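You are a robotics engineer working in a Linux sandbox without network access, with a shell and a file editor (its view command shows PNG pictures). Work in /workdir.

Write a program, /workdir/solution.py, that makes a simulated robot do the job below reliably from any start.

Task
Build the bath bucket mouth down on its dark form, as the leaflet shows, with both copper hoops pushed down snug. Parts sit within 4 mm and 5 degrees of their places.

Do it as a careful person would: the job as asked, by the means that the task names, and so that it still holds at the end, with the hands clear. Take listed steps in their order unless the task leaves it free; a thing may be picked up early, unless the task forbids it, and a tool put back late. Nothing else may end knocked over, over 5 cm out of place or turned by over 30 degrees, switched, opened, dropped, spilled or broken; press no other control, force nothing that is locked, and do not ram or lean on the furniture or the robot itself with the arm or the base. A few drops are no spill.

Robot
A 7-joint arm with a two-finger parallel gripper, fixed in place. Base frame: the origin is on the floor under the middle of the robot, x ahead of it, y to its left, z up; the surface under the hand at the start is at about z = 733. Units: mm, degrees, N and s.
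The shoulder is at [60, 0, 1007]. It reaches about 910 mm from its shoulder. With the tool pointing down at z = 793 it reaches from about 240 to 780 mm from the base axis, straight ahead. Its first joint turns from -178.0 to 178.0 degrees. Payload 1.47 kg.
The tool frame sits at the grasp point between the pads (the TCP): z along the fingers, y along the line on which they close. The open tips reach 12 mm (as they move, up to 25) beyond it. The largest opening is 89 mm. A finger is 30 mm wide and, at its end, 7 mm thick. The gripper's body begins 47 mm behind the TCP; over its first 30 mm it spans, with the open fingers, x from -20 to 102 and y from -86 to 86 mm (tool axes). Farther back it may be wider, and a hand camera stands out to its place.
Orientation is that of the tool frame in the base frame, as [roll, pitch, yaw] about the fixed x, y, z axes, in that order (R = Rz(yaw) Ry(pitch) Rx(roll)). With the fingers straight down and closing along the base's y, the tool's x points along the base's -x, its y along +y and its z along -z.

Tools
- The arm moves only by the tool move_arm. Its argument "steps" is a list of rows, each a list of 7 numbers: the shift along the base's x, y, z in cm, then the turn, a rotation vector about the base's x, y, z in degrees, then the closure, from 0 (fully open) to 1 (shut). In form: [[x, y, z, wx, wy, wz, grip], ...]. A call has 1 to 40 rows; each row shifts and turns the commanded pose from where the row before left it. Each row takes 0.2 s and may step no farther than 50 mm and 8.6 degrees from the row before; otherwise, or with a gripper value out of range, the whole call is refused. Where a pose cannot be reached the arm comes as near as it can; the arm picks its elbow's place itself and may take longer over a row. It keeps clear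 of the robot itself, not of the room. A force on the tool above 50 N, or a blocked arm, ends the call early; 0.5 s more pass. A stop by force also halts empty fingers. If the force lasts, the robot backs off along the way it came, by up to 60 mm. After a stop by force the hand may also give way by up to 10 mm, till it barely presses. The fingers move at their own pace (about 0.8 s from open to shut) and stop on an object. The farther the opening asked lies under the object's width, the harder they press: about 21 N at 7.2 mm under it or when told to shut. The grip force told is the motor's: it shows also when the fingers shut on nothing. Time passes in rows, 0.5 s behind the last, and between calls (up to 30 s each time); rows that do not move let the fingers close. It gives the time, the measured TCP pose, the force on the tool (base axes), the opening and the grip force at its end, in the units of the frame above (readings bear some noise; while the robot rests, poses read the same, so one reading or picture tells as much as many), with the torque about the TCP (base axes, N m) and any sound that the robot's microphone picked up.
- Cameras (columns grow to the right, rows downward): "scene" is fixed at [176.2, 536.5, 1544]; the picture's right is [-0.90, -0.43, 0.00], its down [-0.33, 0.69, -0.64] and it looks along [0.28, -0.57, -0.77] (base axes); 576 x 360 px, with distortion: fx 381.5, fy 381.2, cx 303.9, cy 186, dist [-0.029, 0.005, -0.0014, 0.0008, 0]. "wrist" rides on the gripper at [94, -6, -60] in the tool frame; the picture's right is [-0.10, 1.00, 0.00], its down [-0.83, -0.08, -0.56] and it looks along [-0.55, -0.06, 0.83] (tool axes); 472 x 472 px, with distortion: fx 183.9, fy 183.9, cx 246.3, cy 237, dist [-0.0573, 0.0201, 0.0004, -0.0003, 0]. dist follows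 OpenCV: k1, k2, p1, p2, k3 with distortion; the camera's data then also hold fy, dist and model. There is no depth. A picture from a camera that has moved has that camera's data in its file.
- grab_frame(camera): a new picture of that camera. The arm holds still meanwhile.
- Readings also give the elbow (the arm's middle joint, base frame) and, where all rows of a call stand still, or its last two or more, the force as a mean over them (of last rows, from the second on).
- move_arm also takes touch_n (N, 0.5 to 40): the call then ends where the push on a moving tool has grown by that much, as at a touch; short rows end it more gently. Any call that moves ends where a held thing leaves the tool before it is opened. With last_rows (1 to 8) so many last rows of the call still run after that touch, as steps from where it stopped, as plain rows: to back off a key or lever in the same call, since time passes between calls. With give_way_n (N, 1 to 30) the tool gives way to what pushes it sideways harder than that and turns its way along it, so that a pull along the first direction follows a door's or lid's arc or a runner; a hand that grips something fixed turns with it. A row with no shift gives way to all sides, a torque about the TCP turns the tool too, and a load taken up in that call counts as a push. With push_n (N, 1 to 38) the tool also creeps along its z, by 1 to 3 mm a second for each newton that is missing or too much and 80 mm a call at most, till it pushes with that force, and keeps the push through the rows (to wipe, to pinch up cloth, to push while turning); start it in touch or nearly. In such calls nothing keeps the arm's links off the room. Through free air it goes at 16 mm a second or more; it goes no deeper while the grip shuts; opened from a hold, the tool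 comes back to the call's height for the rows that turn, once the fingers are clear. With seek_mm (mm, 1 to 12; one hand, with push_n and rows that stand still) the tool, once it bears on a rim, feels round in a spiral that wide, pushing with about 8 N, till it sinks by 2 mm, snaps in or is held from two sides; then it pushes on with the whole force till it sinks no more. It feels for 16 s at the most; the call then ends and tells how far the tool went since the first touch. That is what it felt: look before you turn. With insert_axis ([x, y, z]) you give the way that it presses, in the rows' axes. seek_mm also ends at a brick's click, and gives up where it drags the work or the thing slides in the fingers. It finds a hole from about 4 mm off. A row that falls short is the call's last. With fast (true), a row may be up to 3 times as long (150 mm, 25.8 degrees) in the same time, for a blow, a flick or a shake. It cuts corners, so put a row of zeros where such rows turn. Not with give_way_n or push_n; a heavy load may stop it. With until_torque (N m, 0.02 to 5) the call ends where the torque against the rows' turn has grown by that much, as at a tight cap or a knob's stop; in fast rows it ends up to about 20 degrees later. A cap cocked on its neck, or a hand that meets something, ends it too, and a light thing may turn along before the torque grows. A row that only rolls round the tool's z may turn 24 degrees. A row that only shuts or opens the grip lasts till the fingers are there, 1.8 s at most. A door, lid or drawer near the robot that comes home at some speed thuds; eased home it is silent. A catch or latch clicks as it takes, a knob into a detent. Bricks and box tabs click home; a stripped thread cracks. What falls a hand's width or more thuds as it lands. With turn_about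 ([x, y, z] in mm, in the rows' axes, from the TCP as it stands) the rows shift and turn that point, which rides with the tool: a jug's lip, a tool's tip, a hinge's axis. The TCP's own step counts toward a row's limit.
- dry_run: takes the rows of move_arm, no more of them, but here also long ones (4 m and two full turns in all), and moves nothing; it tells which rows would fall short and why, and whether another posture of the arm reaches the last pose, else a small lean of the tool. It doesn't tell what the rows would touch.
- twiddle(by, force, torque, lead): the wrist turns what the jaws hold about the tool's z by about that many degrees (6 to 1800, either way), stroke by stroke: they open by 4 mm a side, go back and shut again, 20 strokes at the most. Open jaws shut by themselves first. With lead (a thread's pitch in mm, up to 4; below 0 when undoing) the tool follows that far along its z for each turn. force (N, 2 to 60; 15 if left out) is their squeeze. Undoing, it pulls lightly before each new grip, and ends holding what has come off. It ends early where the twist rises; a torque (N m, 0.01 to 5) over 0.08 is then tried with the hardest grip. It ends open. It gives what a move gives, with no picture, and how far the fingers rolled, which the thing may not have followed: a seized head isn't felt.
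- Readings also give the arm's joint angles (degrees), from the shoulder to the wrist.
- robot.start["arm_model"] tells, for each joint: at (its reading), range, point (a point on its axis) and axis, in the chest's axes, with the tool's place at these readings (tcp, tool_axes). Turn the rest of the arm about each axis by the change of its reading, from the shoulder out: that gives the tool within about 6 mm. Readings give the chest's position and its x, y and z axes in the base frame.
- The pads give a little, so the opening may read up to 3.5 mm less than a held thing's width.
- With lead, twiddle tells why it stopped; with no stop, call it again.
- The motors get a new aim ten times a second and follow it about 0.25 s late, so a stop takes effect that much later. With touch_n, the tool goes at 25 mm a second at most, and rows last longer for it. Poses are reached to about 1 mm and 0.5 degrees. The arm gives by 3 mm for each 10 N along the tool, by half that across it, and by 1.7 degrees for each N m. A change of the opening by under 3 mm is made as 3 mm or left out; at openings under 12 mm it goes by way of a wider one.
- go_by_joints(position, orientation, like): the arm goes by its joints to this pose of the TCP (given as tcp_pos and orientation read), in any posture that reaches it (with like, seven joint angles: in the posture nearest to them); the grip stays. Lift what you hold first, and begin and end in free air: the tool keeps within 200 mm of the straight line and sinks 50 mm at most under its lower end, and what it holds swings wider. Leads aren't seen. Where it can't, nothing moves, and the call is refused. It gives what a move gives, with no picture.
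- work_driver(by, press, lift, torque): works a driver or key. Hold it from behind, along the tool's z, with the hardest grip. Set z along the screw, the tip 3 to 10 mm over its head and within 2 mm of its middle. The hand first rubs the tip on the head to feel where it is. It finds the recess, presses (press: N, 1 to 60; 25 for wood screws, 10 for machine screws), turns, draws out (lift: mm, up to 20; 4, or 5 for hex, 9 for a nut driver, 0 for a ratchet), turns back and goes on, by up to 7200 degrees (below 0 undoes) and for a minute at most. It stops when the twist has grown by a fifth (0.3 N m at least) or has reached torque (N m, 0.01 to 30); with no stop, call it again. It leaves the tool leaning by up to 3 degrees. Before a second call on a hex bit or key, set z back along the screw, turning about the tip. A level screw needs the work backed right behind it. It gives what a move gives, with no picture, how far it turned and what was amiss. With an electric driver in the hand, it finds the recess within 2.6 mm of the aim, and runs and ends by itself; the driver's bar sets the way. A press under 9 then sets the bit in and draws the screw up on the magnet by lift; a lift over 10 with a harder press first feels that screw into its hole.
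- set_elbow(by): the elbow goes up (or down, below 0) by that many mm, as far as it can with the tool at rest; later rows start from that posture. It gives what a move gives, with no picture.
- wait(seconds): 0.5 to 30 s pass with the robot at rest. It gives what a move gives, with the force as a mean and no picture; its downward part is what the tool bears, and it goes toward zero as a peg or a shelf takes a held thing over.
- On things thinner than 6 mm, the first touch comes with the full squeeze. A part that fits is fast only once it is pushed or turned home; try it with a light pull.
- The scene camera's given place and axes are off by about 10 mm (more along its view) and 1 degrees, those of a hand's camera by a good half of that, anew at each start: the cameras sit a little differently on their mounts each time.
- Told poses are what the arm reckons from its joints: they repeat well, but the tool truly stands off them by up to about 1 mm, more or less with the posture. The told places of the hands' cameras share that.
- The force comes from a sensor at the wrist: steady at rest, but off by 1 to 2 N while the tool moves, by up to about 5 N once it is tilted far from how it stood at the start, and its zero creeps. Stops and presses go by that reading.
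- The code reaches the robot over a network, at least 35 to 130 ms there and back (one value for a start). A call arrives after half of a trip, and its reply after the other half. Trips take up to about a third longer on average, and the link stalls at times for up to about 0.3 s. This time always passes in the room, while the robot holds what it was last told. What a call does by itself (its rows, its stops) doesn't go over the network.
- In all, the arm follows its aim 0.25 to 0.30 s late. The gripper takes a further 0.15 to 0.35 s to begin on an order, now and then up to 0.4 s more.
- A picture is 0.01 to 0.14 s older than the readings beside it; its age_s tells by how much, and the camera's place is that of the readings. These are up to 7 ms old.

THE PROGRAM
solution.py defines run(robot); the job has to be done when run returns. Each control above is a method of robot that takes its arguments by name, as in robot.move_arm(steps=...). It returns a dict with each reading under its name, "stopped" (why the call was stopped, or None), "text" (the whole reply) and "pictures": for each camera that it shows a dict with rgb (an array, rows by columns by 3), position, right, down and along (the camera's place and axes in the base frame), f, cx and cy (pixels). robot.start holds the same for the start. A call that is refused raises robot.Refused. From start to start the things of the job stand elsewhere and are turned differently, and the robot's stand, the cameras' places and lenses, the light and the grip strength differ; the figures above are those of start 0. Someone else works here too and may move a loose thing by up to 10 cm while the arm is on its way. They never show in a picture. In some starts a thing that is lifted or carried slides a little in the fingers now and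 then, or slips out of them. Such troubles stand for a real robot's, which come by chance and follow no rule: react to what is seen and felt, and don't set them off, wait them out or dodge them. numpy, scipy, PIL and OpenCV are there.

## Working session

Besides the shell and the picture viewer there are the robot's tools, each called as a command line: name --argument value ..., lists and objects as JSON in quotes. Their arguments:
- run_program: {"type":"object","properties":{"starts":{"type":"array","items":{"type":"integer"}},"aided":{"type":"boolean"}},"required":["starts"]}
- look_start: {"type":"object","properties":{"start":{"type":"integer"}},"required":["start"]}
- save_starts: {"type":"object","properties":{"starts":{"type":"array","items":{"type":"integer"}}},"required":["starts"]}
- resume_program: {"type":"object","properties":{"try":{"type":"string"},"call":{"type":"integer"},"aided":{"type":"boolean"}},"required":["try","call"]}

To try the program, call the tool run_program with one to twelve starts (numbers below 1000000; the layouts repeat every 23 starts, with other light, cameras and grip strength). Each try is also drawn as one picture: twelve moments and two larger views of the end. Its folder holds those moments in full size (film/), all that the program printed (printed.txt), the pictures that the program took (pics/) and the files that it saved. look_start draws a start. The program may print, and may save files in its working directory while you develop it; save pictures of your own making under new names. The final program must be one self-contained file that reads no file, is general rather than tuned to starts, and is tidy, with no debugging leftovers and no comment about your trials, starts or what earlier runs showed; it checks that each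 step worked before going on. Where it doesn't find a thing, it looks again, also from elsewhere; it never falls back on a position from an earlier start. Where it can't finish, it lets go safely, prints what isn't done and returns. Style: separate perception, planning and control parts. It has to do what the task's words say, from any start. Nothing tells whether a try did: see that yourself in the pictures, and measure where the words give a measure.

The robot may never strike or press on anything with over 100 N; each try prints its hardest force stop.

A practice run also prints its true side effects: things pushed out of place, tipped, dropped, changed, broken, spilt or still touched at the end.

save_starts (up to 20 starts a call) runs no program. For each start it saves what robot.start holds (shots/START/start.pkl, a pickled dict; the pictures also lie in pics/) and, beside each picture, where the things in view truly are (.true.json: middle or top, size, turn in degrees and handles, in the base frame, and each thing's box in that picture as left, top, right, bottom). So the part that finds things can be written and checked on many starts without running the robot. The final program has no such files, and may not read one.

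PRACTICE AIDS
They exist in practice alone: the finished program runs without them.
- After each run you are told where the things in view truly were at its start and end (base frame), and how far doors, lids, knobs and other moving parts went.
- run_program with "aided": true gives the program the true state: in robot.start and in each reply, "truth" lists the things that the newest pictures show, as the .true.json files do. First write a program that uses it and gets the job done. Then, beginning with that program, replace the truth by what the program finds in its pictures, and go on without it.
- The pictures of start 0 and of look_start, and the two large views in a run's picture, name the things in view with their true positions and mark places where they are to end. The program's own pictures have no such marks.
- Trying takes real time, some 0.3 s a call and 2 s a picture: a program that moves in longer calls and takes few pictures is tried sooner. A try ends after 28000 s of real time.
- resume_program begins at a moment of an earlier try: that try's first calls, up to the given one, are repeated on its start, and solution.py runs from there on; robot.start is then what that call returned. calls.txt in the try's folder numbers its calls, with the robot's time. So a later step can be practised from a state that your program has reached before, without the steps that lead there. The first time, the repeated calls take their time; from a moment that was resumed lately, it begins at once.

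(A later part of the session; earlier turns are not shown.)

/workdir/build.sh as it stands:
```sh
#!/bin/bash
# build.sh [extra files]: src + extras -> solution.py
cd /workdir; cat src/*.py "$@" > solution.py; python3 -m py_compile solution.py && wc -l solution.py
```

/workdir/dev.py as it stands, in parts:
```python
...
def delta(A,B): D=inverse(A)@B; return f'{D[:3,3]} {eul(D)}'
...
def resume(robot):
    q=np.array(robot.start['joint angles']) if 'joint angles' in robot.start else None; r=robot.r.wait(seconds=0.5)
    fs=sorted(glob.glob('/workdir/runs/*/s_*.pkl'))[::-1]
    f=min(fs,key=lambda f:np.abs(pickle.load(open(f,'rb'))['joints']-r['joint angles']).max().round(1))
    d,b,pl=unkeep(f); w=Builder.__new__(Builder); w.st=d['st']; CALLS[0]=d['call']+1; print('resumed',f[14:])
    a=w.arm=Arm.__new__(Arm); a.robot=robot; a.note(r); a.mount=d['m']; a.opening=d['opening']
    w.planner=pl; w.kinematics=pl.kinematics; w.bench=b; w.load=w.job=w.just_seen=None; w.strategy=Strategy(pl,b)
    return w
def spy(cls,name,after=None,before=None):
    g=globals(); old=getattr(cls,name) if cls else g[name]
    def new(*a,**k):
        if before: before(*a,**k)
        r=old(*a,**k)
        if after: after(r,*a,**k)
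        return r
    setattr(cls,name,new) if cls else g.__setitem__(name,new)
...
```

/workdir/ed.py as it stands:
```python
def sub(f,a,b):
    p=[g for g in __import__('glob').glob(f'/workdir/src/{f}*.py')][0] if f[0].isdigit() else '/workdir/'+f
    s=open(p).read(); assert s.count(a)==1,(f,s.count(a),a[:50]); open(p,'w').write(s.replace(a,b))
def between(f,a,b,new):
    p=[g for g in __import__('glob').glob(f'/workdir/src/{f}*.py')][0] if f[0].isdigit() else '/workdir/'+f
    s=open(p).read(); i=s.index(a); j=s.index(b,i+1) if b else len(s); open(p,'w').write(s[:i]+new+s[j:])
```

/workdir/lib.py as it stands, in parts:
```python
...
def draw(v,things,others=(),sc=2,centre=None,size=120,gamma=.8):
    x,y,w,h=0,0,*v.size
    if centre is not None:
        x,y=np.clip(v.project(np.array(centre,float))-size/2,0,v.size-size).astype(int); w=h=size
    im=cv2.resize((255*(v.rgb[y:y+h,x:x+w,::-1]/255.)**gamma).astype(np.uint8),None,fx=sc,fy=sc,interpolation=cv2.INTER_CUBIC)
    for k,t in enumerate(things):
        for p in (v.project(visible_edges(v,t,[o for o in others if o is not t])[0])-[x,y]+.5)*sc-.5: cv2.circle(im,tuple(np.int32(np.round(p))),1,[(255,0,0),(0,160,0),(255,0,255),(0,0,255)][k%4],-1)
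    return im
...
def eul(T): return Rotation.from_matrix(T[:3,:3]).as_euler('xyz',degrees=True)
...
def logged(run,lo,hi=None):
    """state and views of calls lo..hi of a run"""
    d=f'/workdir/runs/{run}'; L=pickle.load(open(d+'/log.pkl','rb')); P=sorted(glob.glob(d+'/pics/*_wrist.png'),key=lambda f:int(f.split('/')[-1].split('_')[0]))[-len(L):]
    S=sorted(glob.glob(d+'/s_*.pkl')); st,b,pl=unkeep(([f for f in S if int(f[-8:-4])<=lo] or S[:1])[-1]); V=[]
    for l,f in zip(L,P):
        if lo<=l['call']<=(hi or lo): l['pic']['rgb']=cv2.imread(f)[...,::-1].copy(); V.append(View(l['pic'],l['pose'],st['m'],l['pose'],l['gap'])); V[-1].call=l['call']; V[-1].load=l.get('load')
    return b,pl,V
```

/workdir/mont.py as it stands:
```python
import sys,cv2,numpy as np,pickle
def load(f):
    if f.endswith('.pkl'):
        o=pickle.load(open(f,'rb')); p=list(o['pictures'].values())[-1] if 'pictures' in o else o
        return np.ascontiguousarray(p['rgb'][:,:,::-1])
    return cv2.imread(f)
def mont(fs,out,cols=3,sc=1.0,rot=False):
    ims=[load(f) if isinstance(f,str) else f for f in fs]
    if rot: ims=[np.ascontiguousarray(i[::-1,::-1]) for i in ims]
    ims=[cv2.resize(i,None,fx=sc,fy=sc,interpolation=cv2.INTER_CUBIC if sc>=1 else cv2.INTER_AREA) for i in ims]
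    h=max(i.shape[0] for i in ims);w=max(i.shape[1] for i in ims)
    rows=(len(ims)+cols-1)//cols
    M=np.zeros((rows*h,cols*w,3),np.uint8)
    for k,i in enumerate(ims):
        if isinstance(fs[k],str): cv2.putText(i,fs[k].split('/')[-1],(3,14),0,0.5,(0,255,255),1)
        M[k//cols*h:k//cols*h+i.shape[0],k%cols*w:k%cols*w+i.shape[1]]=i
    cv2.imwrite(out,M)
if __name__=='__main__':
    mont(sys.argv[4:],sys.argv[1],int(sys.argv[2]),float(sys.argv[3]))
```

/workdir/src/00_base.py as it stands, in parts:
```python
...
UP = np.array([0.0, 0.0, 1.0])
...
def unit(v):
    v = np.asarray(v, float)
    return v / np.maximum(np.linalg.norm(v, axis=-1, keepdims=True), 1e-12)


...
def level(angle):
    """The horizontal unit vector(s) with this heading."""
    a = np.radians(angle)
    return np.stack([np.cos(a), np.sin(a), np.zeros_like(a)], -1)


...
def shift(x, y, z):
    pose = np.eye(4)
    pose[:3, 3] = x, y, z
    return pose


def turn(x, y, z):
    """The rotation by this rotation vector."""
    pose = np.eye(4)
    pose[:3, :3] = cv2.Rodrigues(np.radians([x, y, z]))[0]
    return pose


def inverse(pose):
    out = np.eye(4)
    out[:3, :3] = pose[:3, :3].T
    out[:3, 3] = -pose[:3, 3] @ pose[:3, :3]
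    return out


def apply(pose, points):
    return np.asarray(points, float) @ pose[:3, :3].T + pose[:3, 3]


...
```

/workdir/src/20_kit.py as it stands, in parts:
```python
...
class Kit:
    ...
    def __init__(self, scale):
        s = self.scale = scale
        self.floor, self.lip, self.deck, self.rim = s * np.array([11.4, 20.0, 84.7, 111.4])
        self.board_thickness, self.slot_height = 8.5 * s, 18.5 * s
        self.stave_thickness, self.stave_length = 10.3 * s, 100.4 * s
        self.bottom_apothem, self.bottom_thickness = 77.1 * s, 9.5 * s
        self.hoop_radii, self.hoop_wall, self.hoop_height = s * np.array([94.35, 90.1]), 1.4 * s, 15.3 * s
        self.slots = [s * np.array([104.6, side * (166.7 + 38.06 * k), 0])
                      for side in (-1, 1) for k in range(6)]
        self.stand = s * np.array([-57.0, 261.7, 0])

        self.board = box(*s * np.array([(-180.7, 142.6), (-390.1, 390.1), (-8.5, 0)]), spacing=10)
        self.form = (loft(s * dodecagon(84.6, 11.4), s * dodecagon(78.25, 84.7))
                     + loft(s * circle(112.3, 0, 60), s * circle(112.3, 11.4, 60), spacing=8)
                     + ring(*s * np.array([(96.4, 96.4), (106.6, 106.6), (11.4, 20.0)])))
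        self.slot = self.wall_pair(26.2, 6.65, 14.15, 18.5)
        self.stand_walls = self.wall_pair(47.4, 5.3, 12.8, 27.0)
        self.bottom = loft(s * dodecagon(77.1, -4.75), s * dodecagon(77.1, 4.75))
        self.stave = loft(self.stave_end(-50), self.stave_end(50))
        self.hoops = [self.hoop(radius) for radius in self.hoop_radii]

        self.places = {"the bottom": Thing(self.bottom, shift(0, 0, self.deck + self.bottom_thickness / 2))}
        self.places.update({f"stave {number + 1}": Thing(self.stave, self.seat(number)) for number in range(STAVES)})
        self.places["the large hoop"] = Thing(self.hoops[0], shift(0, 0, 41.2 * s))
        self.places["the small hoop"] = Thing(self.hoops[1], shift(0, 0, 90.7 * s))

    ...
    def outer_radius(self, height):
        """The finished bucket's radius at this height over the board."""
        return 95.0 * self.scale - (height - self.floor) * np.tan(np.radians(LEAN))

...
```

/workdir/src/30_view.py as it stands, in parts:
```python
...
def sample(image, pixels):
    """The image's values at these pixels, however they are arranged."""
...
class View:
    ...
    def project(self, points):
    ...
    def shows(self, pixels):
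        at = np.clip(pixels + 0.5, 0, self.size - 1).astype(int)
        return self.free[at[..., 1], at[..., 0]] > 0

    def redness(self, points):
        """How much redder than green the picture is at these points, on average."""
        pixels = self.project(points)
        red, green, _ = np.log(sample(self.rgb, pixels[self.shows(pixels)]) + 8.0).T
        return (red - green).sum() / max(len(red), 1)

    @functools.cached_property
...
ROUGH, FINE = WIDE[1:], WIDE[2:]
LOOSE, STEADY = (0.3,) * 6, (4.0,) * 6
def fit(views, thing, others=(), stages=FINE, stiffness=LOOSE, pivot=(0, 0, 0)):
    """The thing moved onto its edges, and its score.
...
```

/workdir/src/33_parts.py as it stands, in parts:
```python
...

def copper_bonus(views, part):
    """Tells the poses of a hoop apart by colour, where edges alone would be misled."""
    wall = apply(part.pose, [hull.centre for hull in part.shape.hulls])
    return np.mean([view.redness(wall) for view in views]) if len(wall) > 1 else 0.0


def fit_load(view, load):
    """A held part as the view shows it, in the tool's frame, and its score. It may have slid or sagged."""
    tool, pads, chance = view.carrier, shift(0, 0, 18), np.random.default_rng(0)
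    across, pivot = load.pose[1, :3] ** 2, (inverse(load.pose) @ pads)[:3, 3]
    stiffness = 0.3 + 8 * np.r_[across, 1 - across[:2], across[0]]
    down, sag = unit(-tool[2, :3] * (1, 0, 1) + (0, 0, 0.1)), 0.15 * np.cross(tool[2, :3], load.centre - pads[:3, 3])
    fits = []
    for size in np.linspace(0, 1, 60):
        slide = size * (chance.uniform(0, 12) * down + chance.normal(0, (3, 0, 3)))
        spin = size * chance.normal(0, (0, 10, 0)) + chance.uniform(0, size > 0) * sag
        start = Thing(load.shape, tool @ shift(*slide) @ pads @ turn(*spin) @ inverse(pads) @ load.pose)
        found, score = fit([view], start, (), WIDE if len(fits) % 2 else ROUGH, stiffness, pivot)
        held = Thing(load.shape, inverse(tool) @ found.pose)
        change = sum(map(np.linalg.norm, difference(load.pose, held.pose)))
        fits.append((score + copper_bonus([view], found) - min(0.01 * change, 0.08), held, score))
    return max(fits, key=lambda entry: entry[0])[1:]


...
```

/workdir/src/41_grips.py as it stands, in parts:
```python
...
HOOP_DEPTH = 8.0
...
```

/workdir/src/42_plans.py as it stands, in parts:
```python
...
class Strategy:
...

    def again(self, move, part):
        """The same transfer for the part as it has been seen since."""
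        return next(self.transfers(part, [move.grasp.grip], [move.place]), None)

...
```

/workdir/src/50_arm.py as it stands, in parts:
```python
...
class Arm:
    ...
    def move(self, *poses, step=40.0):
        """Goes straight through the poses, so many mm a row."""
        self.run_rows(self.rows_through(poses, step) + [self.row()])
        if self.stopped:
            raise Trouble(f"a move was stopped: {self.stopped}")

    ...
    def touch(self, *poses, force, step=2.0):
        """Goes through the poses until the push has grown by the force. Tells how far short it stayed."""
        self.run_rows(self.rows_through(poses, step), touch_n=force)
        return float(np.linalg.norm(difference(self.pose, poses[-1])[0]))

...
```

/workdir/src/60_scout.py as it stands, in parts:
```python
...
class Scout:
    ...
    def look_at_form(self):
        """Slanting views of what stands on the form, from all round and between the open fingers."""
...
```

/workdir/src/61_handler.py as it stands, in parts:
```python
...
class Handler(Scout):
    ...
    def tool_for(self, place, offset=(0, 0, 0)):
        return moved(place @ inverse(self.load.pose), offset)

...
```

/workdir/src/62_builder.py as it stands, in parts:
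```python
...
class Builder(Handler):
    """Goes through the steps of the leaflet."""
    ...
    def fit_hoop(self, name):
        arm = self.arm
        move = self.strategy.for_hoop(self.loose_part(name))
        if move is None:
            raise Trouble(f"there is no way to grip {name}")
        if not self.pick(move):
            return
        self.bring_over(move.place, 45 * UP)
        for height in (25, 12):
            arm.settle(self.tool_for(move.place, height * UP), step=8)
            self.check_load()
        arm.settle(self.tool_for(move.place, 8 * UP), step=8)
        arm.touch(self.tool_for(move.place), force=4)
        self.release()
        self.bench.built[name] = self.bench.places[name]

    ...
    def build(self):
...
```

run_program --starts '[1,2,3,5,8,15]'

```text
start 1: the program ran to its end; ended at 945 s after 664 calls; force stops 0; side effects: none; picture: runs/032_start1/film.png
truly, at the start (base frame, mm): bucket bottom middle [470.0, 262.0, 809.0], turned 175.0 degrees; bucket stave middle [623.0, 146.0, 781.0], turned 85.0 degrees; bucket stave middle [616.0, 185.0, 781.0], turned 85.0 degrees; bucket stave middle [729.0, 289.0, 728.0], turned 65.0 degrees; bucket stave middle [634.0, 261.0, 781.0], turned 85.0 degrees; bucket stave middle [538.0, 335.0, 750.0], turned 16.0 degrees; bucket stave middle [610.0, 401.0, 732.0], turned -123.0 degrees; bucket stave middle [593.0, -179.0, 781.0], turned -95.0 degrees; bucket stave middle [589.0, -218.0, 781.0], turned -95.0 degrees; bucket stave middle [471.0, -176.0, 736.0], turned -158.0 degrees; bucket stave middle [582.0, -294.0, 781.0], turned -95.0 degrees; bucket stave middle [578.0, -333.0, 781.0], turned -95.0 degrees; bucket stave middle [575.0, -371.0,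 781.0], turned -95.0 degrees; large copper hoop middle [448.0, 287.0, 739.0], turned -31.0 degrees; small copper hoop middle [424.0, -312.0, 739.0], turned -115.0 degrees; bucket form middle [503.0, -7.0, 774.0], turned -95.0 degrees
truly, at the end (base frame, mm): bucket bottom middle [502.0, -7.0, 821.0], turned 25.0 degrees; bucket stave middle [582.0, 29.0, 793.0], turned 24.0 degrees; bucket stave middle [494.0, -93.0, 793.0], turned -95.0 degrees; bucket stave middle [432.0, 42.0, 793.0], turned 145.0 degrees; bucket stave middle [573.0, -57.0, 793.0], turned -35.0 degrees; bucket stave middle [552.0, 64.0, 793.0], turned 55.0 degrees; bucket stave middle [467.0, 72.0, 793.0], turned 115.0 degrees; bucket stave middle [589.0, -15.0, 793.0], turned -5.0 degrees; bucket stave middle [538.0, -86.0, 793.0], turned -66.0 degrees; bucket stave middle [510.0, 79.0, 793.0], turned 85.0 degrees; bucket stave middle [417.0, 1.0, 793.0], turned 175.0 degrees; bucket stave middle [452.0, -77.0, 793.0], turned -125.0 degrees; bucket stave middle [424.0, -43.0, 793.0], turned -155.0 degrees; large copper hoop middle [503.0, -7.0, 770.0], turned -54.0 degrees; small copper hoop middle [502.0, -7.0, 822.0], turned -121.0 degrees; bucket form middle [503.0, -7.0, 774.0], turned -95.0 degrees
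wall [574]
large [619] 0.49 [ 0.3 -0.   0.8] [-1.1 -0.1  0.1]
small [664] 0.61 [-0.6  0.5  1.5] [ 0.9 -2.8 -0. ]
missing 0

start 2: the program ran to its end; ended at 953 s after 656 calls; force stops 0; side effects: none; picture: runs/032_start2/film.png
truly, at the start (base frame, mm): bucket bottom middle [401.0, 212.0, 807.0], turned -176.0 degrees; bucket stave middle [648.0, 263.0, 726.0], turned 149.0 degrees; bucket stave middle [569.0, 162.0, 780.0], turned 94.0 degrees; bucket stave middle [566.0, 200.0, 780.0], turned 94.0 degrees; bucket stave middle [563.0, 239.0, 780.0], turned 94.0 degrees; bucket stave middle [560.0, 277.0, 780.0], turned 94.0 degrees; bucket stave middle [513.0, 342.0, 745.0], turned 150.0 degrees; bucket stave middle [466.0, -241.0, 734.0], turned 65.0 degrees; bucket stave middle [370.0, -234.0, 734.0], turned -66.0 degrees; bucket stave middle [604.0, -281.0, 780.0], turned -86.0 degrees; bucket stave middle [607.0, -319.0, 780.0], turned -86.0 degrees; bucket stave middle [610.0, -358.0, 780.0], turned -86.0 degrees; bucket stave middle [613.0, -396.0, 780.0], turned -86.0 degrees; large copper hoop middle [401.0, 212.0, 737.0], turned 94.0 degrees; small copper hoop middle [406.0, -403.0, 737.0], turned 136.0 degrees; bucket form middle [479.0, -48.0, 772.0], turned -86.0 degrees
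truly, at the end (base frame, mm): bucket bottom middle [479.0, -49.0, 820.0], turned -26.0 degrees; bucket stave middle [401.0, -11.0, 792.0], turned 154.0 degrees; bucket stave middle [551.0, 0.0, 791.0], turned 34.0 degrees; bucket stave middle [528.0, -120.0, 792.0], turned -56.0 degrees; bucket stave middle [408.0, -97.0, 792.0], turned -146.0 degrees; bucket stave middle [442.0, -126.0, 792.0], turned -116.0 degrees; bucket stave middle [517.0, 30.0, 791.0], turned 64.0 degrees; bucket stave middle [430.0, 23.0, 792.0], turned 125.0 degrees; bucket stave middle [473.0, 38.0, 792.0], turned 95.0 degrees; bucket stave middle [566.0, -42.0, 791.0], turned 4.0 degrees; bucket stave middle [486.0, -135.0, 792.0], turned -85.0 degrees; bucket stave middle [393.0, -55.0, 792.0], turned -176.0 degrees; bucket stave middle [557.0, -86.0, 792.0], turned -25.0 degrees; large copper hoop middle [479.0, -48.0, 766.0], turned 99.0 degrees; small copper hoop middle [480.0, -48.0, 817.0], turned 141.0 degrees; bucket form middle [479.0, -48.0, 772.0], turned -86.0 degrees
wall [566]
large [611] 0.58 [-2.  -1.3 -5.4] [ 0.3 -2.  -0.2]
small [656] 0.65 [ 0.8 -1.1 -2.2] [-0.8  1.4 -0.1]
missing 0

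start 3: the program ran to its end; ended at 932 s after 630 calls; force stops 0; side effects: none; picture: runs/032_start3/film.png
truly, at the start (base frame, mm): bucket bottom middle [404.0, 175.0, 818.0], turned -179.0 degrees; bucket stave middle [562.0, 79.0, 791.0], turned 91.0 degrees; bucket stave middle [562.0, 116.0, 791.0], turned 91.0 degrees; bucket stave middle [652.0, 232.0, 740.0], turned 135.0 degrees; bucket stave middle [561.0, 190.0, 791.0], turned 91.0 degrees; bucket stave middle [561.0, 227.0, 791.0], turned 91.0 degrees; bucket stave middle [606.0, 326.0, 740.0], turned -163.0 degrees; bucket stave middle [565.0, -234.0, 791.0], turned -89.0 degrees; bucket stave middle [566.0, -271.0, 791.0], turned -89.0 degrees; bucket stave middle [566.0, -308.0, 791.0], turned -89.0 degrees; bucket stave middle [567.0, -345.0, 791.0], turned -89.0 degrees; bucket stave middle [567.0, -382.0, 791.0], turned -89.0 degrees; bucket stave middle [567.0, -419.0, 791.0], turned -89.0 degrees; large copper hoop middle [389.0, -354.0, 750.0], turned -96.0 degrees; small copper hoop middle [396.0, 209.0, 750.0], turned 84.0 degrees; bucket form middle [462.0, -78.0, 784.0], turned -89.0 degrees
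truly, at the end (base frame, mm): bucket bottom middle [462.0, -79.0, 830.0], turned -30.0 degrees; bucket stave middle [379.0, -79.0, 803.0], turned -179.0 degrees; bucket stave middle [535.0, -119.0, 803.0], turned -29.0 degrees; bucket stave middle [420.0, -7.0, 803.0], turned 121.0 degrees; bucket stave middle [503.0, -6.0, 802.0], turned 60.0 degrees; bucket stave middle [545.0, -77.0, 802.0], turned 1.0 degrees; bucket stave middle [390.0, -38.0, 803.0], turned 151.0 degrees; bucket stave middle [391.0, -121.0, 803.0], turned -149.0 degrees; bucket stave middle [463.0, -161.0, 803.0], turned -90.0 degrees; bucket stave middle [534.0, -36.0, 803.0], turned 31.0 degrees; bucket stave middle [462.0, 4.0, 803.0], turned 90.0 degrees; bucket stave middle [504.0, -150.0, 803.0], turned -60.0 degrees; bucket stave middle [422.0, -151.0, 803.0], turned -119.0 degrees; large copper hoop middle [462.0, -79.0, 780.0], turned -94.0 degrees; small copper hoop middle [462.0, -78.0, 828.0], turned 86.0 degrees; bucket form middle [462.0, -78.0, 784.0], turned -89.0 degrees
wall [540]
large [585] 0.54 [-1.4 -1.8 -4.3] [-0.1 -0.6  0.1]
small [630] 0.64 [-0.7 -0.1 -1.1] [-0.9 -3.2  0. ]
missing 0

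start 5: the program ran to its end; ended at 1009 s after 674 calls; force stops 0; side effects: none; picture: runs/032_start5/film.png
truly, at the start (base frame, mm): bucket bottom middle [161.0, 503.0, 822.0], turned -136.0 degrees; bucket stave middle [361.0, 585.0, 796.0], turned 53.0 degrees; bucket stave middle [308.0, 595.0, 796.0], turned 136.0 degrees; bucket stave middle [281.0, 621.0, 796.0], turned 136.0 degrees; bucket stave middle [288.0, 722.0, 743.0], turned -3.0 degrees; bucket stave middle [226.0, 673.0, 796.0], turned 136.0 degrees; bucket stave middle [167.0, 700.0, 768.0], turned 136.0 degrees; bucket stave middle [510.0, 283.0, 751.0], turned -129.0 degrees; bucket stave middle [594.0, 321.0, 796.0], turned -44.0 degrees; bucket stave middle [621.0, 295.0, 796.0], turned -44.0 degrees; bucket stave middle [648.0, 269.0, 796.0], turned -44.0 degrees; bucket stave middle [676.0, 243.0, 796.0], turned -44.0 degrees; bucket stave middle [704.0, 216.0, 796.0], turned -44.0 degrees; large copper hoop middle [161.0, 503.0, 754.0], turned 134.0 degrees; small copper hoop middle [566.0, 127.0, 754.0], turned 32.0 degrees; bucket form middle [379.0, 383.0, 788.0], turned -44.0 degrees
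truly, at the end (base frame, mm): bucket bottom middle [379.0, 383.0, 835.0], turned -104.0 degrees; bucket stave middle [321.0, 322.0, 807.0], turned -134.0 degrees; bucket stave middle [355.0, 464.0, 807.0], turned 106.0 degrees; bucket stave middle [461.0, 406.0, 807.0], turned 16.0 degrees; bucket stave middle [298.0, 359.0, 807.0], turned -164.0 degrees; bucket stave middle [358.0, 301.0, 807.0], turned -104.0 degrees; bucket stave middle [318.0, 442.0, 807.0], turned 136.0 degrees; bucket stave middle [297.0, 403.0, 807.0], turned 166.0 degrees; bucket stave middle [399.0, 465.0, 807.0], turned 76.0 degrees; bucket stave middle [441.0, 325.0, 807.0], turned -44.0 degrees; bucket stave middle [403.0, 302.0, 807.0], turned -74.0 degrees; bucket stave middle [461.0, 363.0, 807.0], turned -14.0 degrees; bucket stave middle [438.0, 444.0, 807.0], turned 46.0 degrees; large copper hoop middle [379.0, 383.0, 783.0], turned -179.0 degrees; small copper hoop middle [379.0, 383.0, 832.0], turned 78.0 degrees; bucket form middle [379.0, 383.0, 788.0], turned -44.0 degrees
wall [584]
large [629] 0.55 [-0.  -0.2 -0.8] [ 0.6 -1.9 -0.4]
small [674] 0.61 [-0.6  0.9 -1.7] [ 0.2 -1.5 -0.1]
missing 0

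start 8: the program ran to its end; ended at 1022 s after 715 calls; force stops 0; side effects: none; picture: runs/032_start8/film.png
truly, at the start (base frame, mm): bucket bottom middle [415.0, 250.0, 817.0], turned 176.0 degrees; bucket stave middle [578.0, 134.0, 789.0], turned 86.0 degrees; bucket stave middle [593.0, 173.0, 789.0], turned 85.0 degrees; bucket stave middle [668.0, 294.0, 737.0], turned -152.0 degrees; bucket stave middle [586.0, 254.0, 789.0], turned 86.0 degrees; bucket stave middle [667.0, 222.0, 737.0], turned 118.0 degrees; bucket stave middle [609.0, 330.0, 762.0], turned 50.0 degrees; bucket stave middle [557.0, -204.0, 789.0], turned -94.0 degrees; bucket stave middle [554.0, -244.0, 789.0], turned -94.0 degrees; bucket stave middle [552.0, -284.0, 789.0], turned -94.0 degrees; bucket stave middle [549.0, -324.0, 789.0], turned -94.0 degrees; bucket stave middle [532.0, -362.0, 789.0], turned -94.0 degrees; bucket stave middle [544.0, -404.0, 789.0], turned -94.0 degrees; large copper hoop middle [396.0, 286.0, 744.0], turned 151.0 degrees; small copper hoop middle [351.0, -297.0, 744.0], turned -37.0 degrees; bucket form middle [458.0, -28.0, 781.0], turned -94.0 degrees
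truly, at the end (base frame, mm): bucket bottom middle [458.0, -28.0, 830.0], turned 146.0 degrees; bucket stave middle [451.0, -118.0, 801.0], turned -94.0 degrees; bucket stave middle [508.0, 46.0, 801.0], turned 56.0 degrees; bucket stave middle [383.0, 22.0, 801.0], turned 146.0 degrees; bucket stave middle [547.0, -33.0, 801.0], turned -4.0 degrees; bucket stave middle [418.0, 52.0, 801.0], turned 116.0 degrees; bucket stave middle [463.0, 61.0, 801.0], turned 86.0 degrees; bucket stave middle [496.0, -109.0, 801.0], turned -64.0 degrees; bucket stave middle [538.0, 12.0, 801.0], turned 26.0 degrees; bucket stave middle [531.0, -80.0, 801.0], turned -34.0 degrees; bucket stave middle [408.0, -103.0, 801.0], turned -124.0 degrees; bucket stave middle [368.0, -23.0, 801.0], turned 176.0 degrees; bucket stave middle [377.0, -68.0, 801.0], turned -154.0 degrees; large copper hoop middle [457.0, -28.0, 776.0], turned 147.0 degrees; small copper hoop middle [457.0, -28.0, 829.0], turned -41.0 degrees; bucket form middle [458.0, -28.0, 781.0], turned -94.0 degrees
wall [625]
large [670] 0.48 [-0.2  0.2  0.2] [-0.9 -1.3 -0.1]
small [715] 0.53 [0.5 0.8 0. ] [-0.6 -1.8 -0. ]
missing 0

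start 15: the program ran to its end; ended at 945 s after 652 calls; force stops 0; side effects: none; picture: runs/032_start15/film.png
truly, at the start (base frame, mm): bucket bottom middle [440.0, 171.0, 815.0], turned 175.0 degrees; bucket stave middle [577.0, 64.0, 789.0], turned 85.0 degrees; bucket stave middle [651.0, 93.0, 736.0], turned 77.0 degrees; bucket stave middle [582.0, 137.0, 789.0], turned 85.0 degrees; bucket stave middle [576.0, 174.0, 789.0], turned 85.0 degrees; bucket stave middle [685.0, 198.0, 736.0], turned -66.0 degrees; bucket stave middle [591.0, 248.0, 789.0], turned 85.0 degrees; bucket stave middle [551.0, -253.0, 789.0], turned -95.0 degrees; bucket stave middle [548.0, -290.0, 789.0], turned -95.0 degrees; bucket stave middle [546.0, -328.0, 789.0], turned -95.0 degrees; bucket stave middle [543.0, -365.0, 789.0], turned -95.0 degrees; bucket stave middle [540.0, -402.0, 789.0], turned -95.0 degrees; bucket stave middle [519.0, -439.0, 789.0], turned -93.0 degrees; large copper hoop middle [440.0, 214.0, 747.0], turned -148.0 degrees; small copper hoop middle [388.0, -389.0, 747.0], turned -37.0 degrees; bucket form middle [462.0, -87.0, 781.0], turned -95.0 degrees
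truly, at the end (base frame, mm): bucket bottom middle [462.0, -87.0, 827.0], turned -35.0 degrees; bucket stave middle [530.0, -136.0, 800.0], turned -35.0 degrees; bucket stave middle [393.0, -40.0, 800.0], turned 145.0 degrees; bucket stave middle [538.0, -52.0, 800.0], turned 25.0 degrees; bucket stave middle [510.0, -19.0, 800.0], turned 55.0 degrees; bucket stave middle [427.0, -11.0, 800.0], turned 115.0 degrees; bucket stave middle [469.0, -4.0, 800.0], turned 85.0 degrees; bucket stave middle [454.0, -171.0, 800.0], turned -95.0 degrees; bucket stave middle [378.0, -80.0, 800.0], turned 175.0 degrees; bucket stave middle [497.0, -163.0, 800.0], turned -65.0 degrees; bucket stave middle [545.0, -95.0, 800.0], turned -5.0 degrees; bucket stave middle [414.0, -156.0, 800.0], turned -125.0 degrees; bucket stave middle [386.0, -123.0, 800.0], turned -155.0 degrees; large copper hoop middle [461.0, -87.0, 777.0], turned -152.0 degrees; small copper hoop middle [461.0, -87.0, 828.0], turned -41.0 degrees; bucket form middle [462.0, -87.0, 781.0], turned -95.0 degrees
Trouble: a part did not come free
wall [562]
large [607] 0.46 [ -2.6  -0.4 -13.4] [-0.2  4.1 -0.1]
small [652] 0.56 [-1.5 -0.7  1.2] [-1.4 -3.   0.1]
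missing 0
```

```bash
cd /workdir && cat > t4.py <<'E'
from lib import *
ims=[]
for run,c in (('032_start2',656),('032_start15',607),('032_start8',715)):
    b,pl,V=logged(run,c-19,c); print([v.call for v in V])
    for v in V[1:5:3]: ims.append(draw(v,[],sc=2.5,centre=b.board[:3,3]+70*UP,size=180))
cv2.imwrite('v/p.png',np.vstack([np.hstack(ims[i::2]) for i in (0,1)]))
E
python t4.py; grep -h -B3 -A6 TROUBLE runs/032_start15/trace.txt | cut -c1-150; grep -h SOUND runs/032*/trace.txt | head -3
```

```text
[641, 644, 647, 650, 653, 656]
[592, 595, 598, 601, 604, 607]
[700, 703, 706, 709, 712, 715]
 244   376  pick [ 93 270  49] h-92 x0.1 z1.0 c0 -> [ 73 -42  60] h150 x0.1 z1.0
 251   384   seen 0.81 [-0.6 -0.3  0. ] [ 0.2 -0.9  0. ] [ 93 269  49] h-91 x0.1 z1.0
 256   392   touch 10 35.41 [0.1 0.3 0.2] stopped in row 3: the force on
 256   392 TROUBLE a part did not come free
 305   445 survey 6 ['[ -52 -306   10] h179 x0.0 z1.0', '[-48 297   5] h-144 x0.0 z1.0', '[175 195  -3] h-99 x1.0 z-0.0', '[200 301  -3] h144 x-1.0 z0
 305   445 STEP stave 6
 305   445  pick [102 160  49] h-90 x0.1 z1.0 c0 -> [ 73 -42  60] h150 x0.1 z1.0
 311   469   seen 0.79 [-0.5 -0.3  0.2] [0.2 0.2 0.2] [103 159  49] h-88 x0.1 z1.0
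 316   477   touch 10 1.08 [ 0.   0.3 -0.2] 
 316   477  picked True 10.0 10.08 [ 0.   0.3 -0.2]
```

View /workdir/v/p.png

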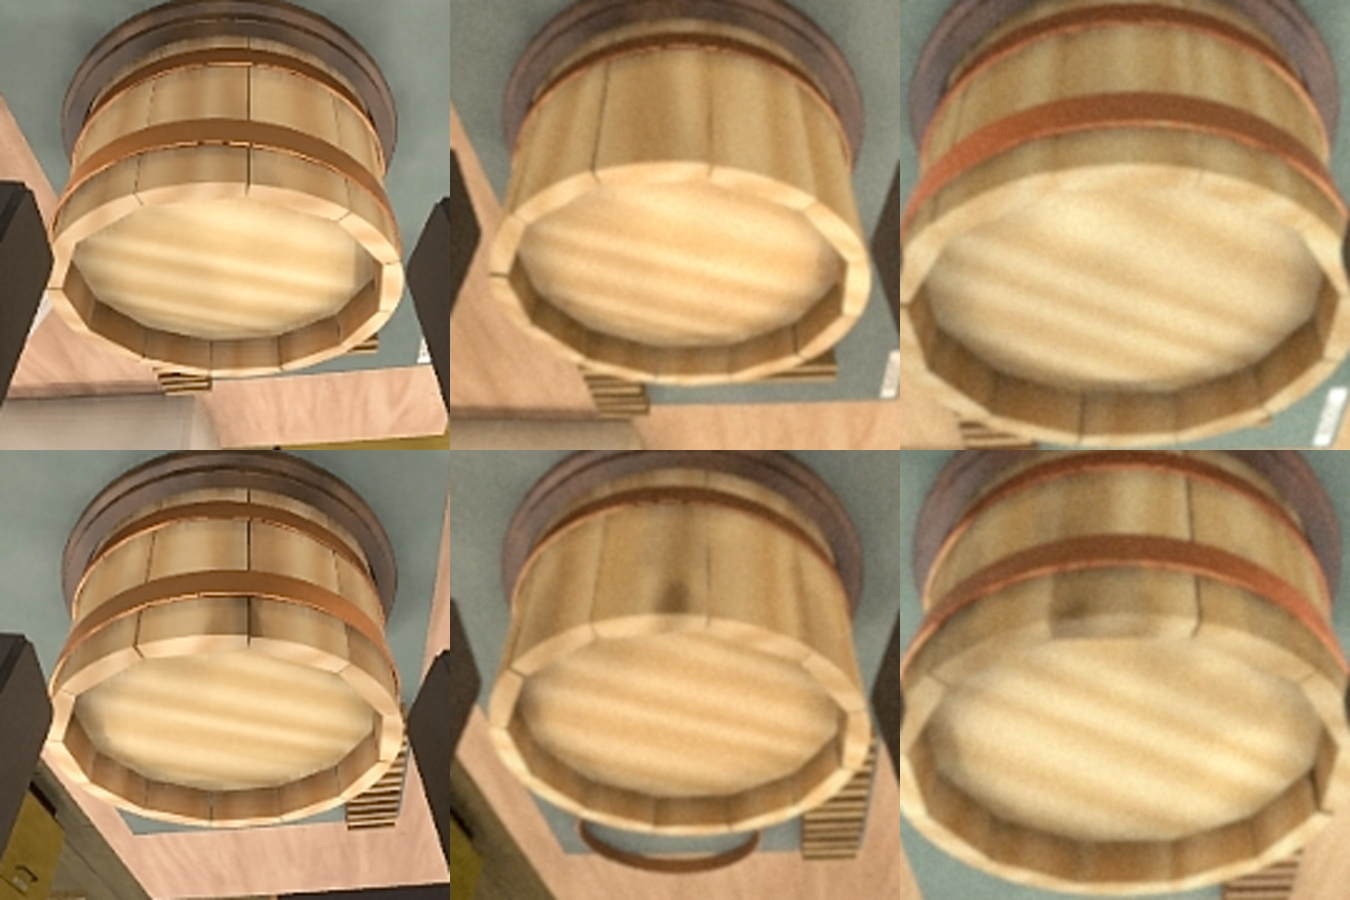

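```bash
cd /workdir && python - <<'E'
from ed import *
sub('30_view','''        """How much redder than green the picture is at these points, on average."""
        pixels = self.project(points)
        red, green, _ = np.log(sample(self.rgb, pixels[self.shows(pixels)]) + 8.0).T
        return (red - green).sum() / max(len(red), 1)
''','''        """How much redder than green the picture is at these points; masked where it does not show them."""
        pixels = self.project(points)
        shades = np.log(sample(self.rgb, pixels) + 8.0)
        return np.ma.array(shades[..., 0] - shades[..., 1], mask=~self.shows(pixels))
''')
sub('33_parts','''    return np.mean([view.redness(wall) for view in views]) if len(wall) > 1 else 0.0
''','''    shown = view.redness(wall).compressed()
    return shown.mean() if len(shown) > 1 else 0.0


def find_band(views, kit, board, heights):
    """The pose of the clearest copper band round the wall, its middle at one of these heights, and its contrast."""
    ways, levels = level(np.arange(0, 360, 3.0)), np.arange(0, 200, 0.5)
    wall = apply(board, ways[:, None] * (kit.outer_radius(levels) + kit.hoop_wall / 2)[:, None] + levels[:, None] * UP)
    facing = [np.maximum(ways @ unit(apply(inverse(board), view.eye) * (1, 1, 0)) - 0.55, 1e-6) ** 2 for view in views]
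    unrolled = np.ma.average(np.ma.stack([view.redness(wall) for view in views]), 0,
                             np.repeat(np.array(facing)[..., None], len(levels), 2))
    unrolled = unrolled.filled(np.ma.median(unrolled))
    band = np.clip(kit.hoop_height + 0.5 - np.abs(np.arange(-30, 31)), 0, 1)
    contrast = ndimage.correlate1d(unrolled, band / band.sum() - (1 - band) / (1 - band).sum(), axis=1)
    found = []
    for tilt in itertools.product(np.arange(-16, 16.1, 0.5), repeat=2):
        lean = turn(*tilt, 0)
        at = 2 * (heights[:, None] + kit.hoop_radii.mean() * ways @ lean[2, :3])
        scores = contrast[np.arange(len(ways)), at.round().astype(int).clip(0)].mean(1)
        found.append((board @ shift(0, 0, heights[scores.argmax()]) @ lean, scores.max()))
    return max(found, key=lambda entry: entry[1])
''')
sub('33_parts','def copper_bonus(views, part)','def copper_bonus(view, part)')
sub('33_parts','copper_bonus([view], found)','copper_bonus(view, found)')
E
cat > t4.py <<'E'
from lib import *
for n,cs,tr in ((1,(574,619,664),(-2.4,-.4)),(2,(566,611,656),(-5,-4.3)),(3,(540,585,630),(-3.1,-3.1)),(5,(584,629,674),(-4,-4.1)),(8,(625,670,715),(-3.5,-2.5)),(15,(562,607,652),(-3,-.5))):
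    print(n,tr)
    for c in cs:
        b,pl,V=logged(f'032_start{n}',c-19,c); o=[]; t0=time.time()
        for nm,H in (('the large hoop',np.arange(28,66 if c==cs[2] else 115,.5)),('the small hoop',np.arange(70,115,.5))):
            P,s=find_band(V,b.kit,b.board,H); D=inverse(b.places[nm].pose)@P; o.append(f'{s:.2f} {D[2,3]:.1f} {eul(D)[:2]}')
        W=[p for k,p in b.places.items() if 'hoop' not in k]; O=b.fixtures+list(b.places.values())[:13+cs.index(c)]; R=[]
        for p in W:
            t,s=fit(V,p,[x for x in O if x is not p],ROUGH,STEADY); D=inverse(p.pose)@t.pose; R.append([s,*D[:3,3],*eul(D)])
        R=np.array(R); print('  ',*o,'| bot %.2f'%R[0,0],R[0,[1,2,3,6]],'st %.2f'%R[1:,0].min(),np.abs(R[1:,1:]).max(0),round(time.time()-t0,1))
E
python t4.py
```

```text
1 (-2.4, -0.4)
   0.03 63.9 [0. 0.] 0.03 13.9 [0. 0.] | bot 0.81 [-0.3 -0.2 -0.2 -0. ] st 0.53 [0.4 1.  0.2 0.2 0.5 0.6] 1.3
   0.27 -2.6 [-1.  0.] 0.05 -21.1 [-16.4 -15.8] | bot 0.81 [-0.3 -0.3 -0.3 -0. ] st 0.55 [0.5 1.2 0.1 0.3 0.5 0.3] 1.4
   0.27 -2.6 [-1.   0.5] 0.25 -0.6 [ 0.5 -3. ] | bot 0.79 [-0.2 -0.3 -0.3  0. ] st 0.56 [0.6 1.3 0.1 0.3 0.3 0.3] 1.3
2 (-5, -4.3)
   0.03 64.2 [0. 0.] 0.03 14.0 [0. 0.] | bot 0.86 [-0.   0.4 -0.3 -0.1] st 0.60 [0.6 1.8 0.2 0.5 0.4 0.5] 1.3
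   0.23 -4.8 [ 0.  -2.5] 0.04 -22.0 [-16.4 -15.8] | bot 0.86 [-0.1 -0.4 -0.2  0. ] st 0.60 [0.7 1.1 0.3 0.3 0.3 0.5] 1.4
   0.22 -4.3 [ 0. -2.] 0.19 -3.5 [-0.   1.5] | bot 0.87 [-0.  -0.4 -0.2  0. ] st 0.64 [0.7 1.  0.6 0.2 0.4 0.3] 1.3
3 (-3.1, -3.1)
   0.03 60.5 [0. 0.] 0.03 12.4 [0. 0.] | bot 0.86 [-0.4  0.6 -0.5 -0. ] st 0.60 [0.7 1.5 0.4 0.3 0.5 0.4] 1.4
   0.23 -3.5 [ 1.  -0.5] 0.04 -18.1 [-16.4  15.8] | bot 0.86 [-0.  -0.3 -0.4 -0.1] st 0.58 [0.6 0.9 0.4 0.3 0.3 0.3] 1.4
   0.23 -3.5 [ 1. -1.] 0.22 -2.6 [-0.5 -3. ] | bot 0.85 [ 0.1 -0.2 -0.5 -0.1] st 0.60 [0.7 0.9 0.3 0.3 0.4 0.2] 1.3
5 (-4, -4.1)
   0.03 62.6 [0. 0.] 0.03 13.5 [0. 0.] | bot 0.87 [ 0.5  0.2 -0.2  0.1] st 0.66 [0.6 1.3 0.2 0.3 0.7 0.7] 1.4
   0.24 -3.4 [ 1. -2.] 0.04 -20.0 [16.4 15.3] | bot 0.86 [-0.1 -0.2 -0.2 -0. ] st 0.63 [0.7 1.2 0.4 0.7 0.6 0.4] 1.5
   0.24 -3.4 [ 1.  -1.5] 0.23 -3.0 [-0.5 -1.5] | bot 0.84 [ 0.1  0.  -0.2 -0.1] st 0.61 [0.7 1.1 0.5 0.7 0.6 0.3] 1.3
8 (-3.5, -2.5)
   0.03 66.2 [0. 0.] 0.03 14.2 [0. 0.] | bot 0.80 [-0.1  0.4  0.1 -0.6] st 0.49 [0.8 1.4 0.4 0.6 0.6 0.6] 1.3
   0.27 -2.8 [-1.  -1.5] 0.05 -23.8 [-16.4 -15.8] | bot 0.76 [ 0.1  0.   0.1 -0.2] st 0.48 [1.1 1.1 0.5 0.3 0.4 0.3] 1.5
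   0.27 -3.3 [-1.  -1.5] 0.28 -1.8 [-1. -1.] | bot 0.74 [ 0.  -0.   0.  -0.2] st 0.51 [0.8 0.9 0.5 0.3 0.4 0.6] 1.3
15 (-3, -0.5)
   0.03 60.7 [0.5 0.5] 0.03 12.3 [0.5 0.5] | bot 0.83 [ 0.1  0.3 -0.5 -0.1] st 0.49 [1.  1.5 0.5 0.6 0.5 0.5] 1.4
   0.19 -3.3 [ 1. -2.] 0.04 -18.7 [-15.3  14.8] | bot 0.81 [-0.   0.1 -0.3 -0.1] st 0.54 [0.6 1.9 0.2 0.7 0.4 0.3] 1.4
   0.19 -2.8 [ 0.5 -2. ] 0.19 -0.7 [-0.5 -3.5] | bot 0.81 [-0.   0.1 -0.4 -0.1] st 0.54 [0.5 1.6 0.4 0.5 0.4 0.2] 1.2
```

```bash
cd /workdir && python - <<'E'
from ed import *
sub('42_plans','''    def again(self''','''    def dipped(self, move):
        """A hoop's place, tipped down about the fingertips until the hoop nearly meets the wall."""
        kit, hoop = self.kit, move.part.shape
        hinge = shift(kit.hoop_radii[kit.hoops.index(hoop)], 0, kit.hoop_height / 2 - HOOP_DEPTH)
        for dip, inward in itertools.product(np.arange(14, 0, -0.5), np.arange(0, 8, 0.25)):
            pose = move.place @ shift(-inward, 0, 0) @ hinge @ turn(0, -dip, 0) @ inverse(hinge)
            x, y, z = apply(inverse(self.bench.board) @ pose, hoop.corners).T
            if (np.hypot(x, y) - kit.outer_radius(z)).min() > 1.3:
                return pose
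        return move.place

    def again(self''')
sub('62_builder','''        arm.touch(self.tool_for(move.place), force=4)
''','''        arm.touch(self.tool_for(move.place), force=4)
        arm.touch(*between(arm.pose, self.tool_for(self.strategy.dipped(move)), 1, 1), force=4)
''')
E
cat > x1.py <<'E'
def seehoop(w,name):
    b=w.bench; V=w.look_at_form(); p=b.places[name]
    P,s=find_band(V,b.kit,b.board,np.arange(28 if 'large' in name else 70,115,.5)); print(name[4:9],CALLS,round(s,2),delta(p.pose,P))
old_fit=Builder.fit_hoop
def fh(w,name):
    old_fit(w,name)
    if name in w.bench.built: seehoop(w,name)
Builder.fit_hoop=fh
def main(w):
    spy(Handler,'release',lambda r,w,*a:print('left',delta(w.bench.board,r.pose)))
    w.build()
E
./build.sh dev.py x1.py; grep -H "STEP the large" runs/032*/trace.txt
```

```text
2107 solution.py
runs/032_start1/trace.txt: 554   813 STEP the large hoop
runs/032_start15/trace.txt: 542   815 STEP the large hoop
runs/032_start2/trace.txt: 546   820 STEP the large hoop
runs/032_start3/trace.txt: 520   796 STEP the large hoop
runs/032_start5/trace.txt: 564   867 STEP the large hoop
runs/032_start8/trace.txt: 605   891 STEP the large hoop
```

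resume_program --try "032_start2" --call 546

```text
start 2: the program ran to its end; ended at 987 s after 143 calls; force stops 0; side effects: none; picture: runs/033_start2/film.png
truly, at the start (base frame, mm): bucket bottom middle [401.0, 212.0, 807.0], turned -176.0 degrees; bucket stave middle [648.0, 263.0, 726.0], turned 149.0 degrees; bucket stave middle [569.0, 162.0, 780.0], turned 94.0 degrees; bucket stave middle [566.0, 200.0, 780.0], turned 94.0 degrees; bucket stave middle [563.0, 239.0, 780.0], turned 94.0 degrees; bucket stave middle [560.0, 277.0, 780.0], turned 94.0 degrees; bucket stave middle [513.0, 342.0, 745.0], turned 150.0 degrees; bucket stave middle [466.0, -241.0, 734.0], turned 65.0 degrees; bucket stave middle [370.0, -234.0, 734.0], turned -66.0 degrees; bucket stave middle [604.0, -281.0, 780.0], turned -86.0 degrees; bucket stave middle [607.0, -319.0, 780.0], turned -86.0 degrees; bucket stave middle [610.0, -358.0, 780.0], turned -86.0 degrees; bucket stave middle [613.0, -396.0, 780.0], turned -86.0 degrees; large copper hoop middle [401.0, 212.0, 737.0], turned 94.0 degrees; small copper hoop middle [406.0, -403.0, 737.0], turned 136.0 degrees; bucket form middle [479.0, -48.0, 772.0], turned -86.0 degrees
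truly, at the end (base frame, mm): bucket bottom middle [479.0, -47.0, 820.0], turned -25.0 degrees; bucket stave middle [400.0, -12.0, 791.0], turned 155.0 degrees; bucket stave middle [551.0, 0.0, 791.0], turned 34.0 degrees; bucket stave middle [529.0, -120.0, 791.0], turned -55.0 degrees; bucket stave middle [407.0, -98.0, 791.0], turned -145.0 degrees; bucket stave middle [441.0, -127.0, 791.0], turned -115.0 degrees; bucket stave middle [518.0, 30.0, 791.0], turned 65.0 degrees; bucket stave middle [432.0, 25.0, 791.0], turned 125.0 degrees; bucket stave middle [474.0, 39.0, 791.0], turned 94.0 degrees; bucket stave middle [566.0, -42.0, 791.0], turned 4.0 degrees; bucket stave middle [486.0, -136.0, 791.0], turned -85.0 degrees; bucket stave middle [392.0, -56.0, 791.0], turned -176.0 degrees; bucket stave middle [558.0, -86.0, 791.0], turned -26.0 degrees; large copper hoop middle [401.0, 212.0, 737.0], turned 94.0 degrees; small copper hoop middle [406.0, -403.0, 737.0], turned 136.0 degrees; bucket form middle [479.0, -48.0, 772.0], turned -86.0 degrees
resumed 028_start3/s_0501.pkl
Trouble: a part is not where it was
Trouble: the large hoop is not in sight
Trouble: the large hoop is not in sight
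Trouble: the large hoop is not in sight
```

resume_program --try "032_start5" --call 564

```text
start 5: the program ran to its end; ended at 990 s after 93 calls; force stops 0; side effects: none; picture: runs/034_start5/film.png
truly, at the start (base frame, mm): bucket bottom middle [161.0, 503.0, 822.0], turned -136.0 degrees; bucket stave middle [361.0, 585.0, 796.0], turned 53.0 degrees; bucket stave middle [308.0, 595.0, 796.0], turned 136.0 degrees; bucket stave middle [281.0, 621.0, 796.0], turned 136.0 degrees; bucket stave middle [288.0, 722.0, 743.0], turned -3.0 degrees; bucket stave middle [226.0, 673.0, 796.0], turned 136.0 degrees; bucket stave middle [167.0, 700.0, 768.0], turned 136.0 degrees; bucket stave middle [510.0, 283.0, 751.0], turned -129.0 degrees; bucket stave middle [594.0, 321.0, 796.0], turned -44.0 degrees; bucket stave middle [621.0, 295.0, 796.0], turned -44.0 degrees; bucket stave middle [648.0, 269.0, 796.0], turned -44.0 degrees; bucket stave middle [676.0, 243.0, 796.0], turned -44.0 degrees; bucket stave middle [704.0, 216.0, 796.0], turned -44.0 degrees; large copper hoop middle [161.0, 503.0, 754.0], turned 134.0 degrees; small copper hoop middle [566.0, 127.0, 754.0], turned 32.0 degrees; bucket form middle [379.0, 383.0, 788.0], turned -44.0 degrees
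truly, at the end (base frame, mm): bucket bottom middle [379.0, 383.0, 835.0], turned -104.0 degrees; bucket stave middle [321.0, 322.0, 807.0], turned -134.0 degrees; bucket stave middle [355.0, 464.0, 807.0], turned 106.0 degrees; bucket stave middle [461.0, 406.0, 807.0], turned 16.0 degrees; bucket stave middle [298.0, 359.0, 807.0], turned -164.0 degrees; bucket stave middle [359.0, 301.0, 807.0], turned -104.0 degrees; bucket stave middle [318.0, 441.0, 807.0], turned 136.0 degrees; bucket stave middle [297.0, 403.0, 807.0], turned 166.0 degrees; bucket stave middle [398.0, 465.0, 807.0], turned 76.0 degrees; bucket stave middle [441.0, 325.0, 807.0], turned -44.0 degrees; bucket stave middle [403.0, 302.0, 807.0], turned -74.0 degrees; bucket stave middle [461.0, 363.0, 807.0], turned -14.0 degrees; bucket stave middle [438.0, 444.0, 807.0], turned 46.0 degrees; large copper hoop middle [379.0, 383.0, 783.0], turned -179.0 degrees; small copper hoop middle [379.0, 382.0, 833.0], turned 78.0 degrees; bucket form middle [379.0, 383.0, 788.0], turned -44.0 degrees
resumed 032_start5/s_0564.pkl
left [-1.3 -0.9 92.6] [ -0.  -12.9   0.1]
large [611] 0.24 [ 0.   0.  -3.9] [ 1.  0. -0.]
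left [ -0.   -0.2 105.4] [ 0.5 -5.4  0.2]
small [657] 0.23 [ 0.   0.  -2.5] [ 0.5 -2.5 -0. ]
```

```bash
cd /workdir && sed -i "s#glob.glob('/workdir/runs/\*/s_\*.pkl')#glob.glob(f'/workdir/runs/{RES}*/s_*.pkl')#; s/^LOG=\[\];/RES='032'; LOG=[];/" dev.py && cat > t4.py <<'E'
from lib import *
for n,cs,tr in ((1,(574,619,664),(-2.4,-.4)),(2,(566,611,656),(-5,-4.3)),(3,(540,585,630),(-3.1,-3.1)),(5,(584,629,674),(-4,-4.1)),(8,(625,670,715),(-3.5,-2.5)),(15,(562,607,652),(-3,-.5))):
    print(n,tr)
    for c in cs[:2]:
        b,pl,V=logged(f'032_start{n}',c-19,c)
        W=[p for k,p in b.places.items() if 'stave' in k]; O=b.fixtures+list(b.places.values())[:13+cs.index(c)]; R=[]
        for p in W:
            t,s=fit(V,p,[x for x in O if x is not p],ROUGH,STEADY); D=inverse(p.pose)@t.pose; R.append([s,*D[:3,3],*eul(D)])
        R=np.array(R); print('  ',R[:,2],'mean t %.2f r %.2f yaw %.2f'%(R[:,2].mean(),R[:,1].mean(),R[:,6].mean()))
E
python t4.py
```

```text
1 (-2.4, -0.4)
   [ 0.2  0.4  0.2 -0.  -1.   0.3 -0.8  0.2 -0.6  0.  -0.5  0.8] mean t -0.07 r -0.03 yaw 0.04
   [-0.2  0.5 -0.1  0.  -0.9  0.5 -1.1 -1.2  0.2 -0.5 -0.5  0.9] mean t -0.20 r -0.14 yaw -0.08
2 (-5, -4.3)
   [ 0.8 -0.1 -0.4 -0.   0.7  0.7 -0.2  0.3 -0.6 -1.8 -0.2 -0. ] mean t -0.07 r -0.14 yaw 0.15
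   [ 0.4  0.8  0.4  0.5 -0.2  0.   0.4  0.1  0.1 -0.4  1.1  0.9] mean t 0.33 r -0.35 yaw 0.08
3 (-3.1, -3.1)
   [ 0.2  0.3 -0.2  0.  -0.   0.4 -0.2 -1.5 -0.6  0.  -0.5  0.4] mean t -0.13 r 0.10 yaw 0.10
   [ 0.2  0.5 -0.1 -0.1 -0.1  0.4  0.9 -0.8 -0.7  0.9  0.8  0.9] mean t 0.22 r -0.24 yaw 0.02
5 (-4, -4.1)
   [ 0.3 -0.7 -0.2  0.5 -0.4 -1.3 -0.3 -0.   0.4  0.4  0.2  0.3] mean t -0.06 r -0.19 yaw -0.01
   [ 0.1 -0.9 -0.3  0.4 -0.3 -1.2 -0.2  1.   0.6  0.  -0.6  0.7] mean t -0.06 r -0.31 yaw 0.03
8 (-3.5, -2.5)
   [ 1.1  1.1  0.6 -0.1  0.3  0.4  0.6  0.  -1.4  0.9  0.7  0.3] mean t 0.36 r 0.02 yaw 0.11
   [ 1.1  0.6 -0.1 -0.6  0.2  0.3  0.8  0.7  1.   0.5 -0.2  0.7] mean t 0.43 r -0.31 yaw -0.00
15 (-3, -0.5)
   [ 0.4 -0.1 -1.2 -1.3 -0.3  0.1  0.4 -1.  -1.5  0.1 -0.9  0.5] mean t -0.41 r 0.25 yaw -0.00
   [ 0.2 -0.3 -0.8 -0.  -0.6 -1.9 -0.2 -0.5 -1.2 -0.3 -0.9  0.4] mean t -0.51 r -0.15 yaw 0.01
```

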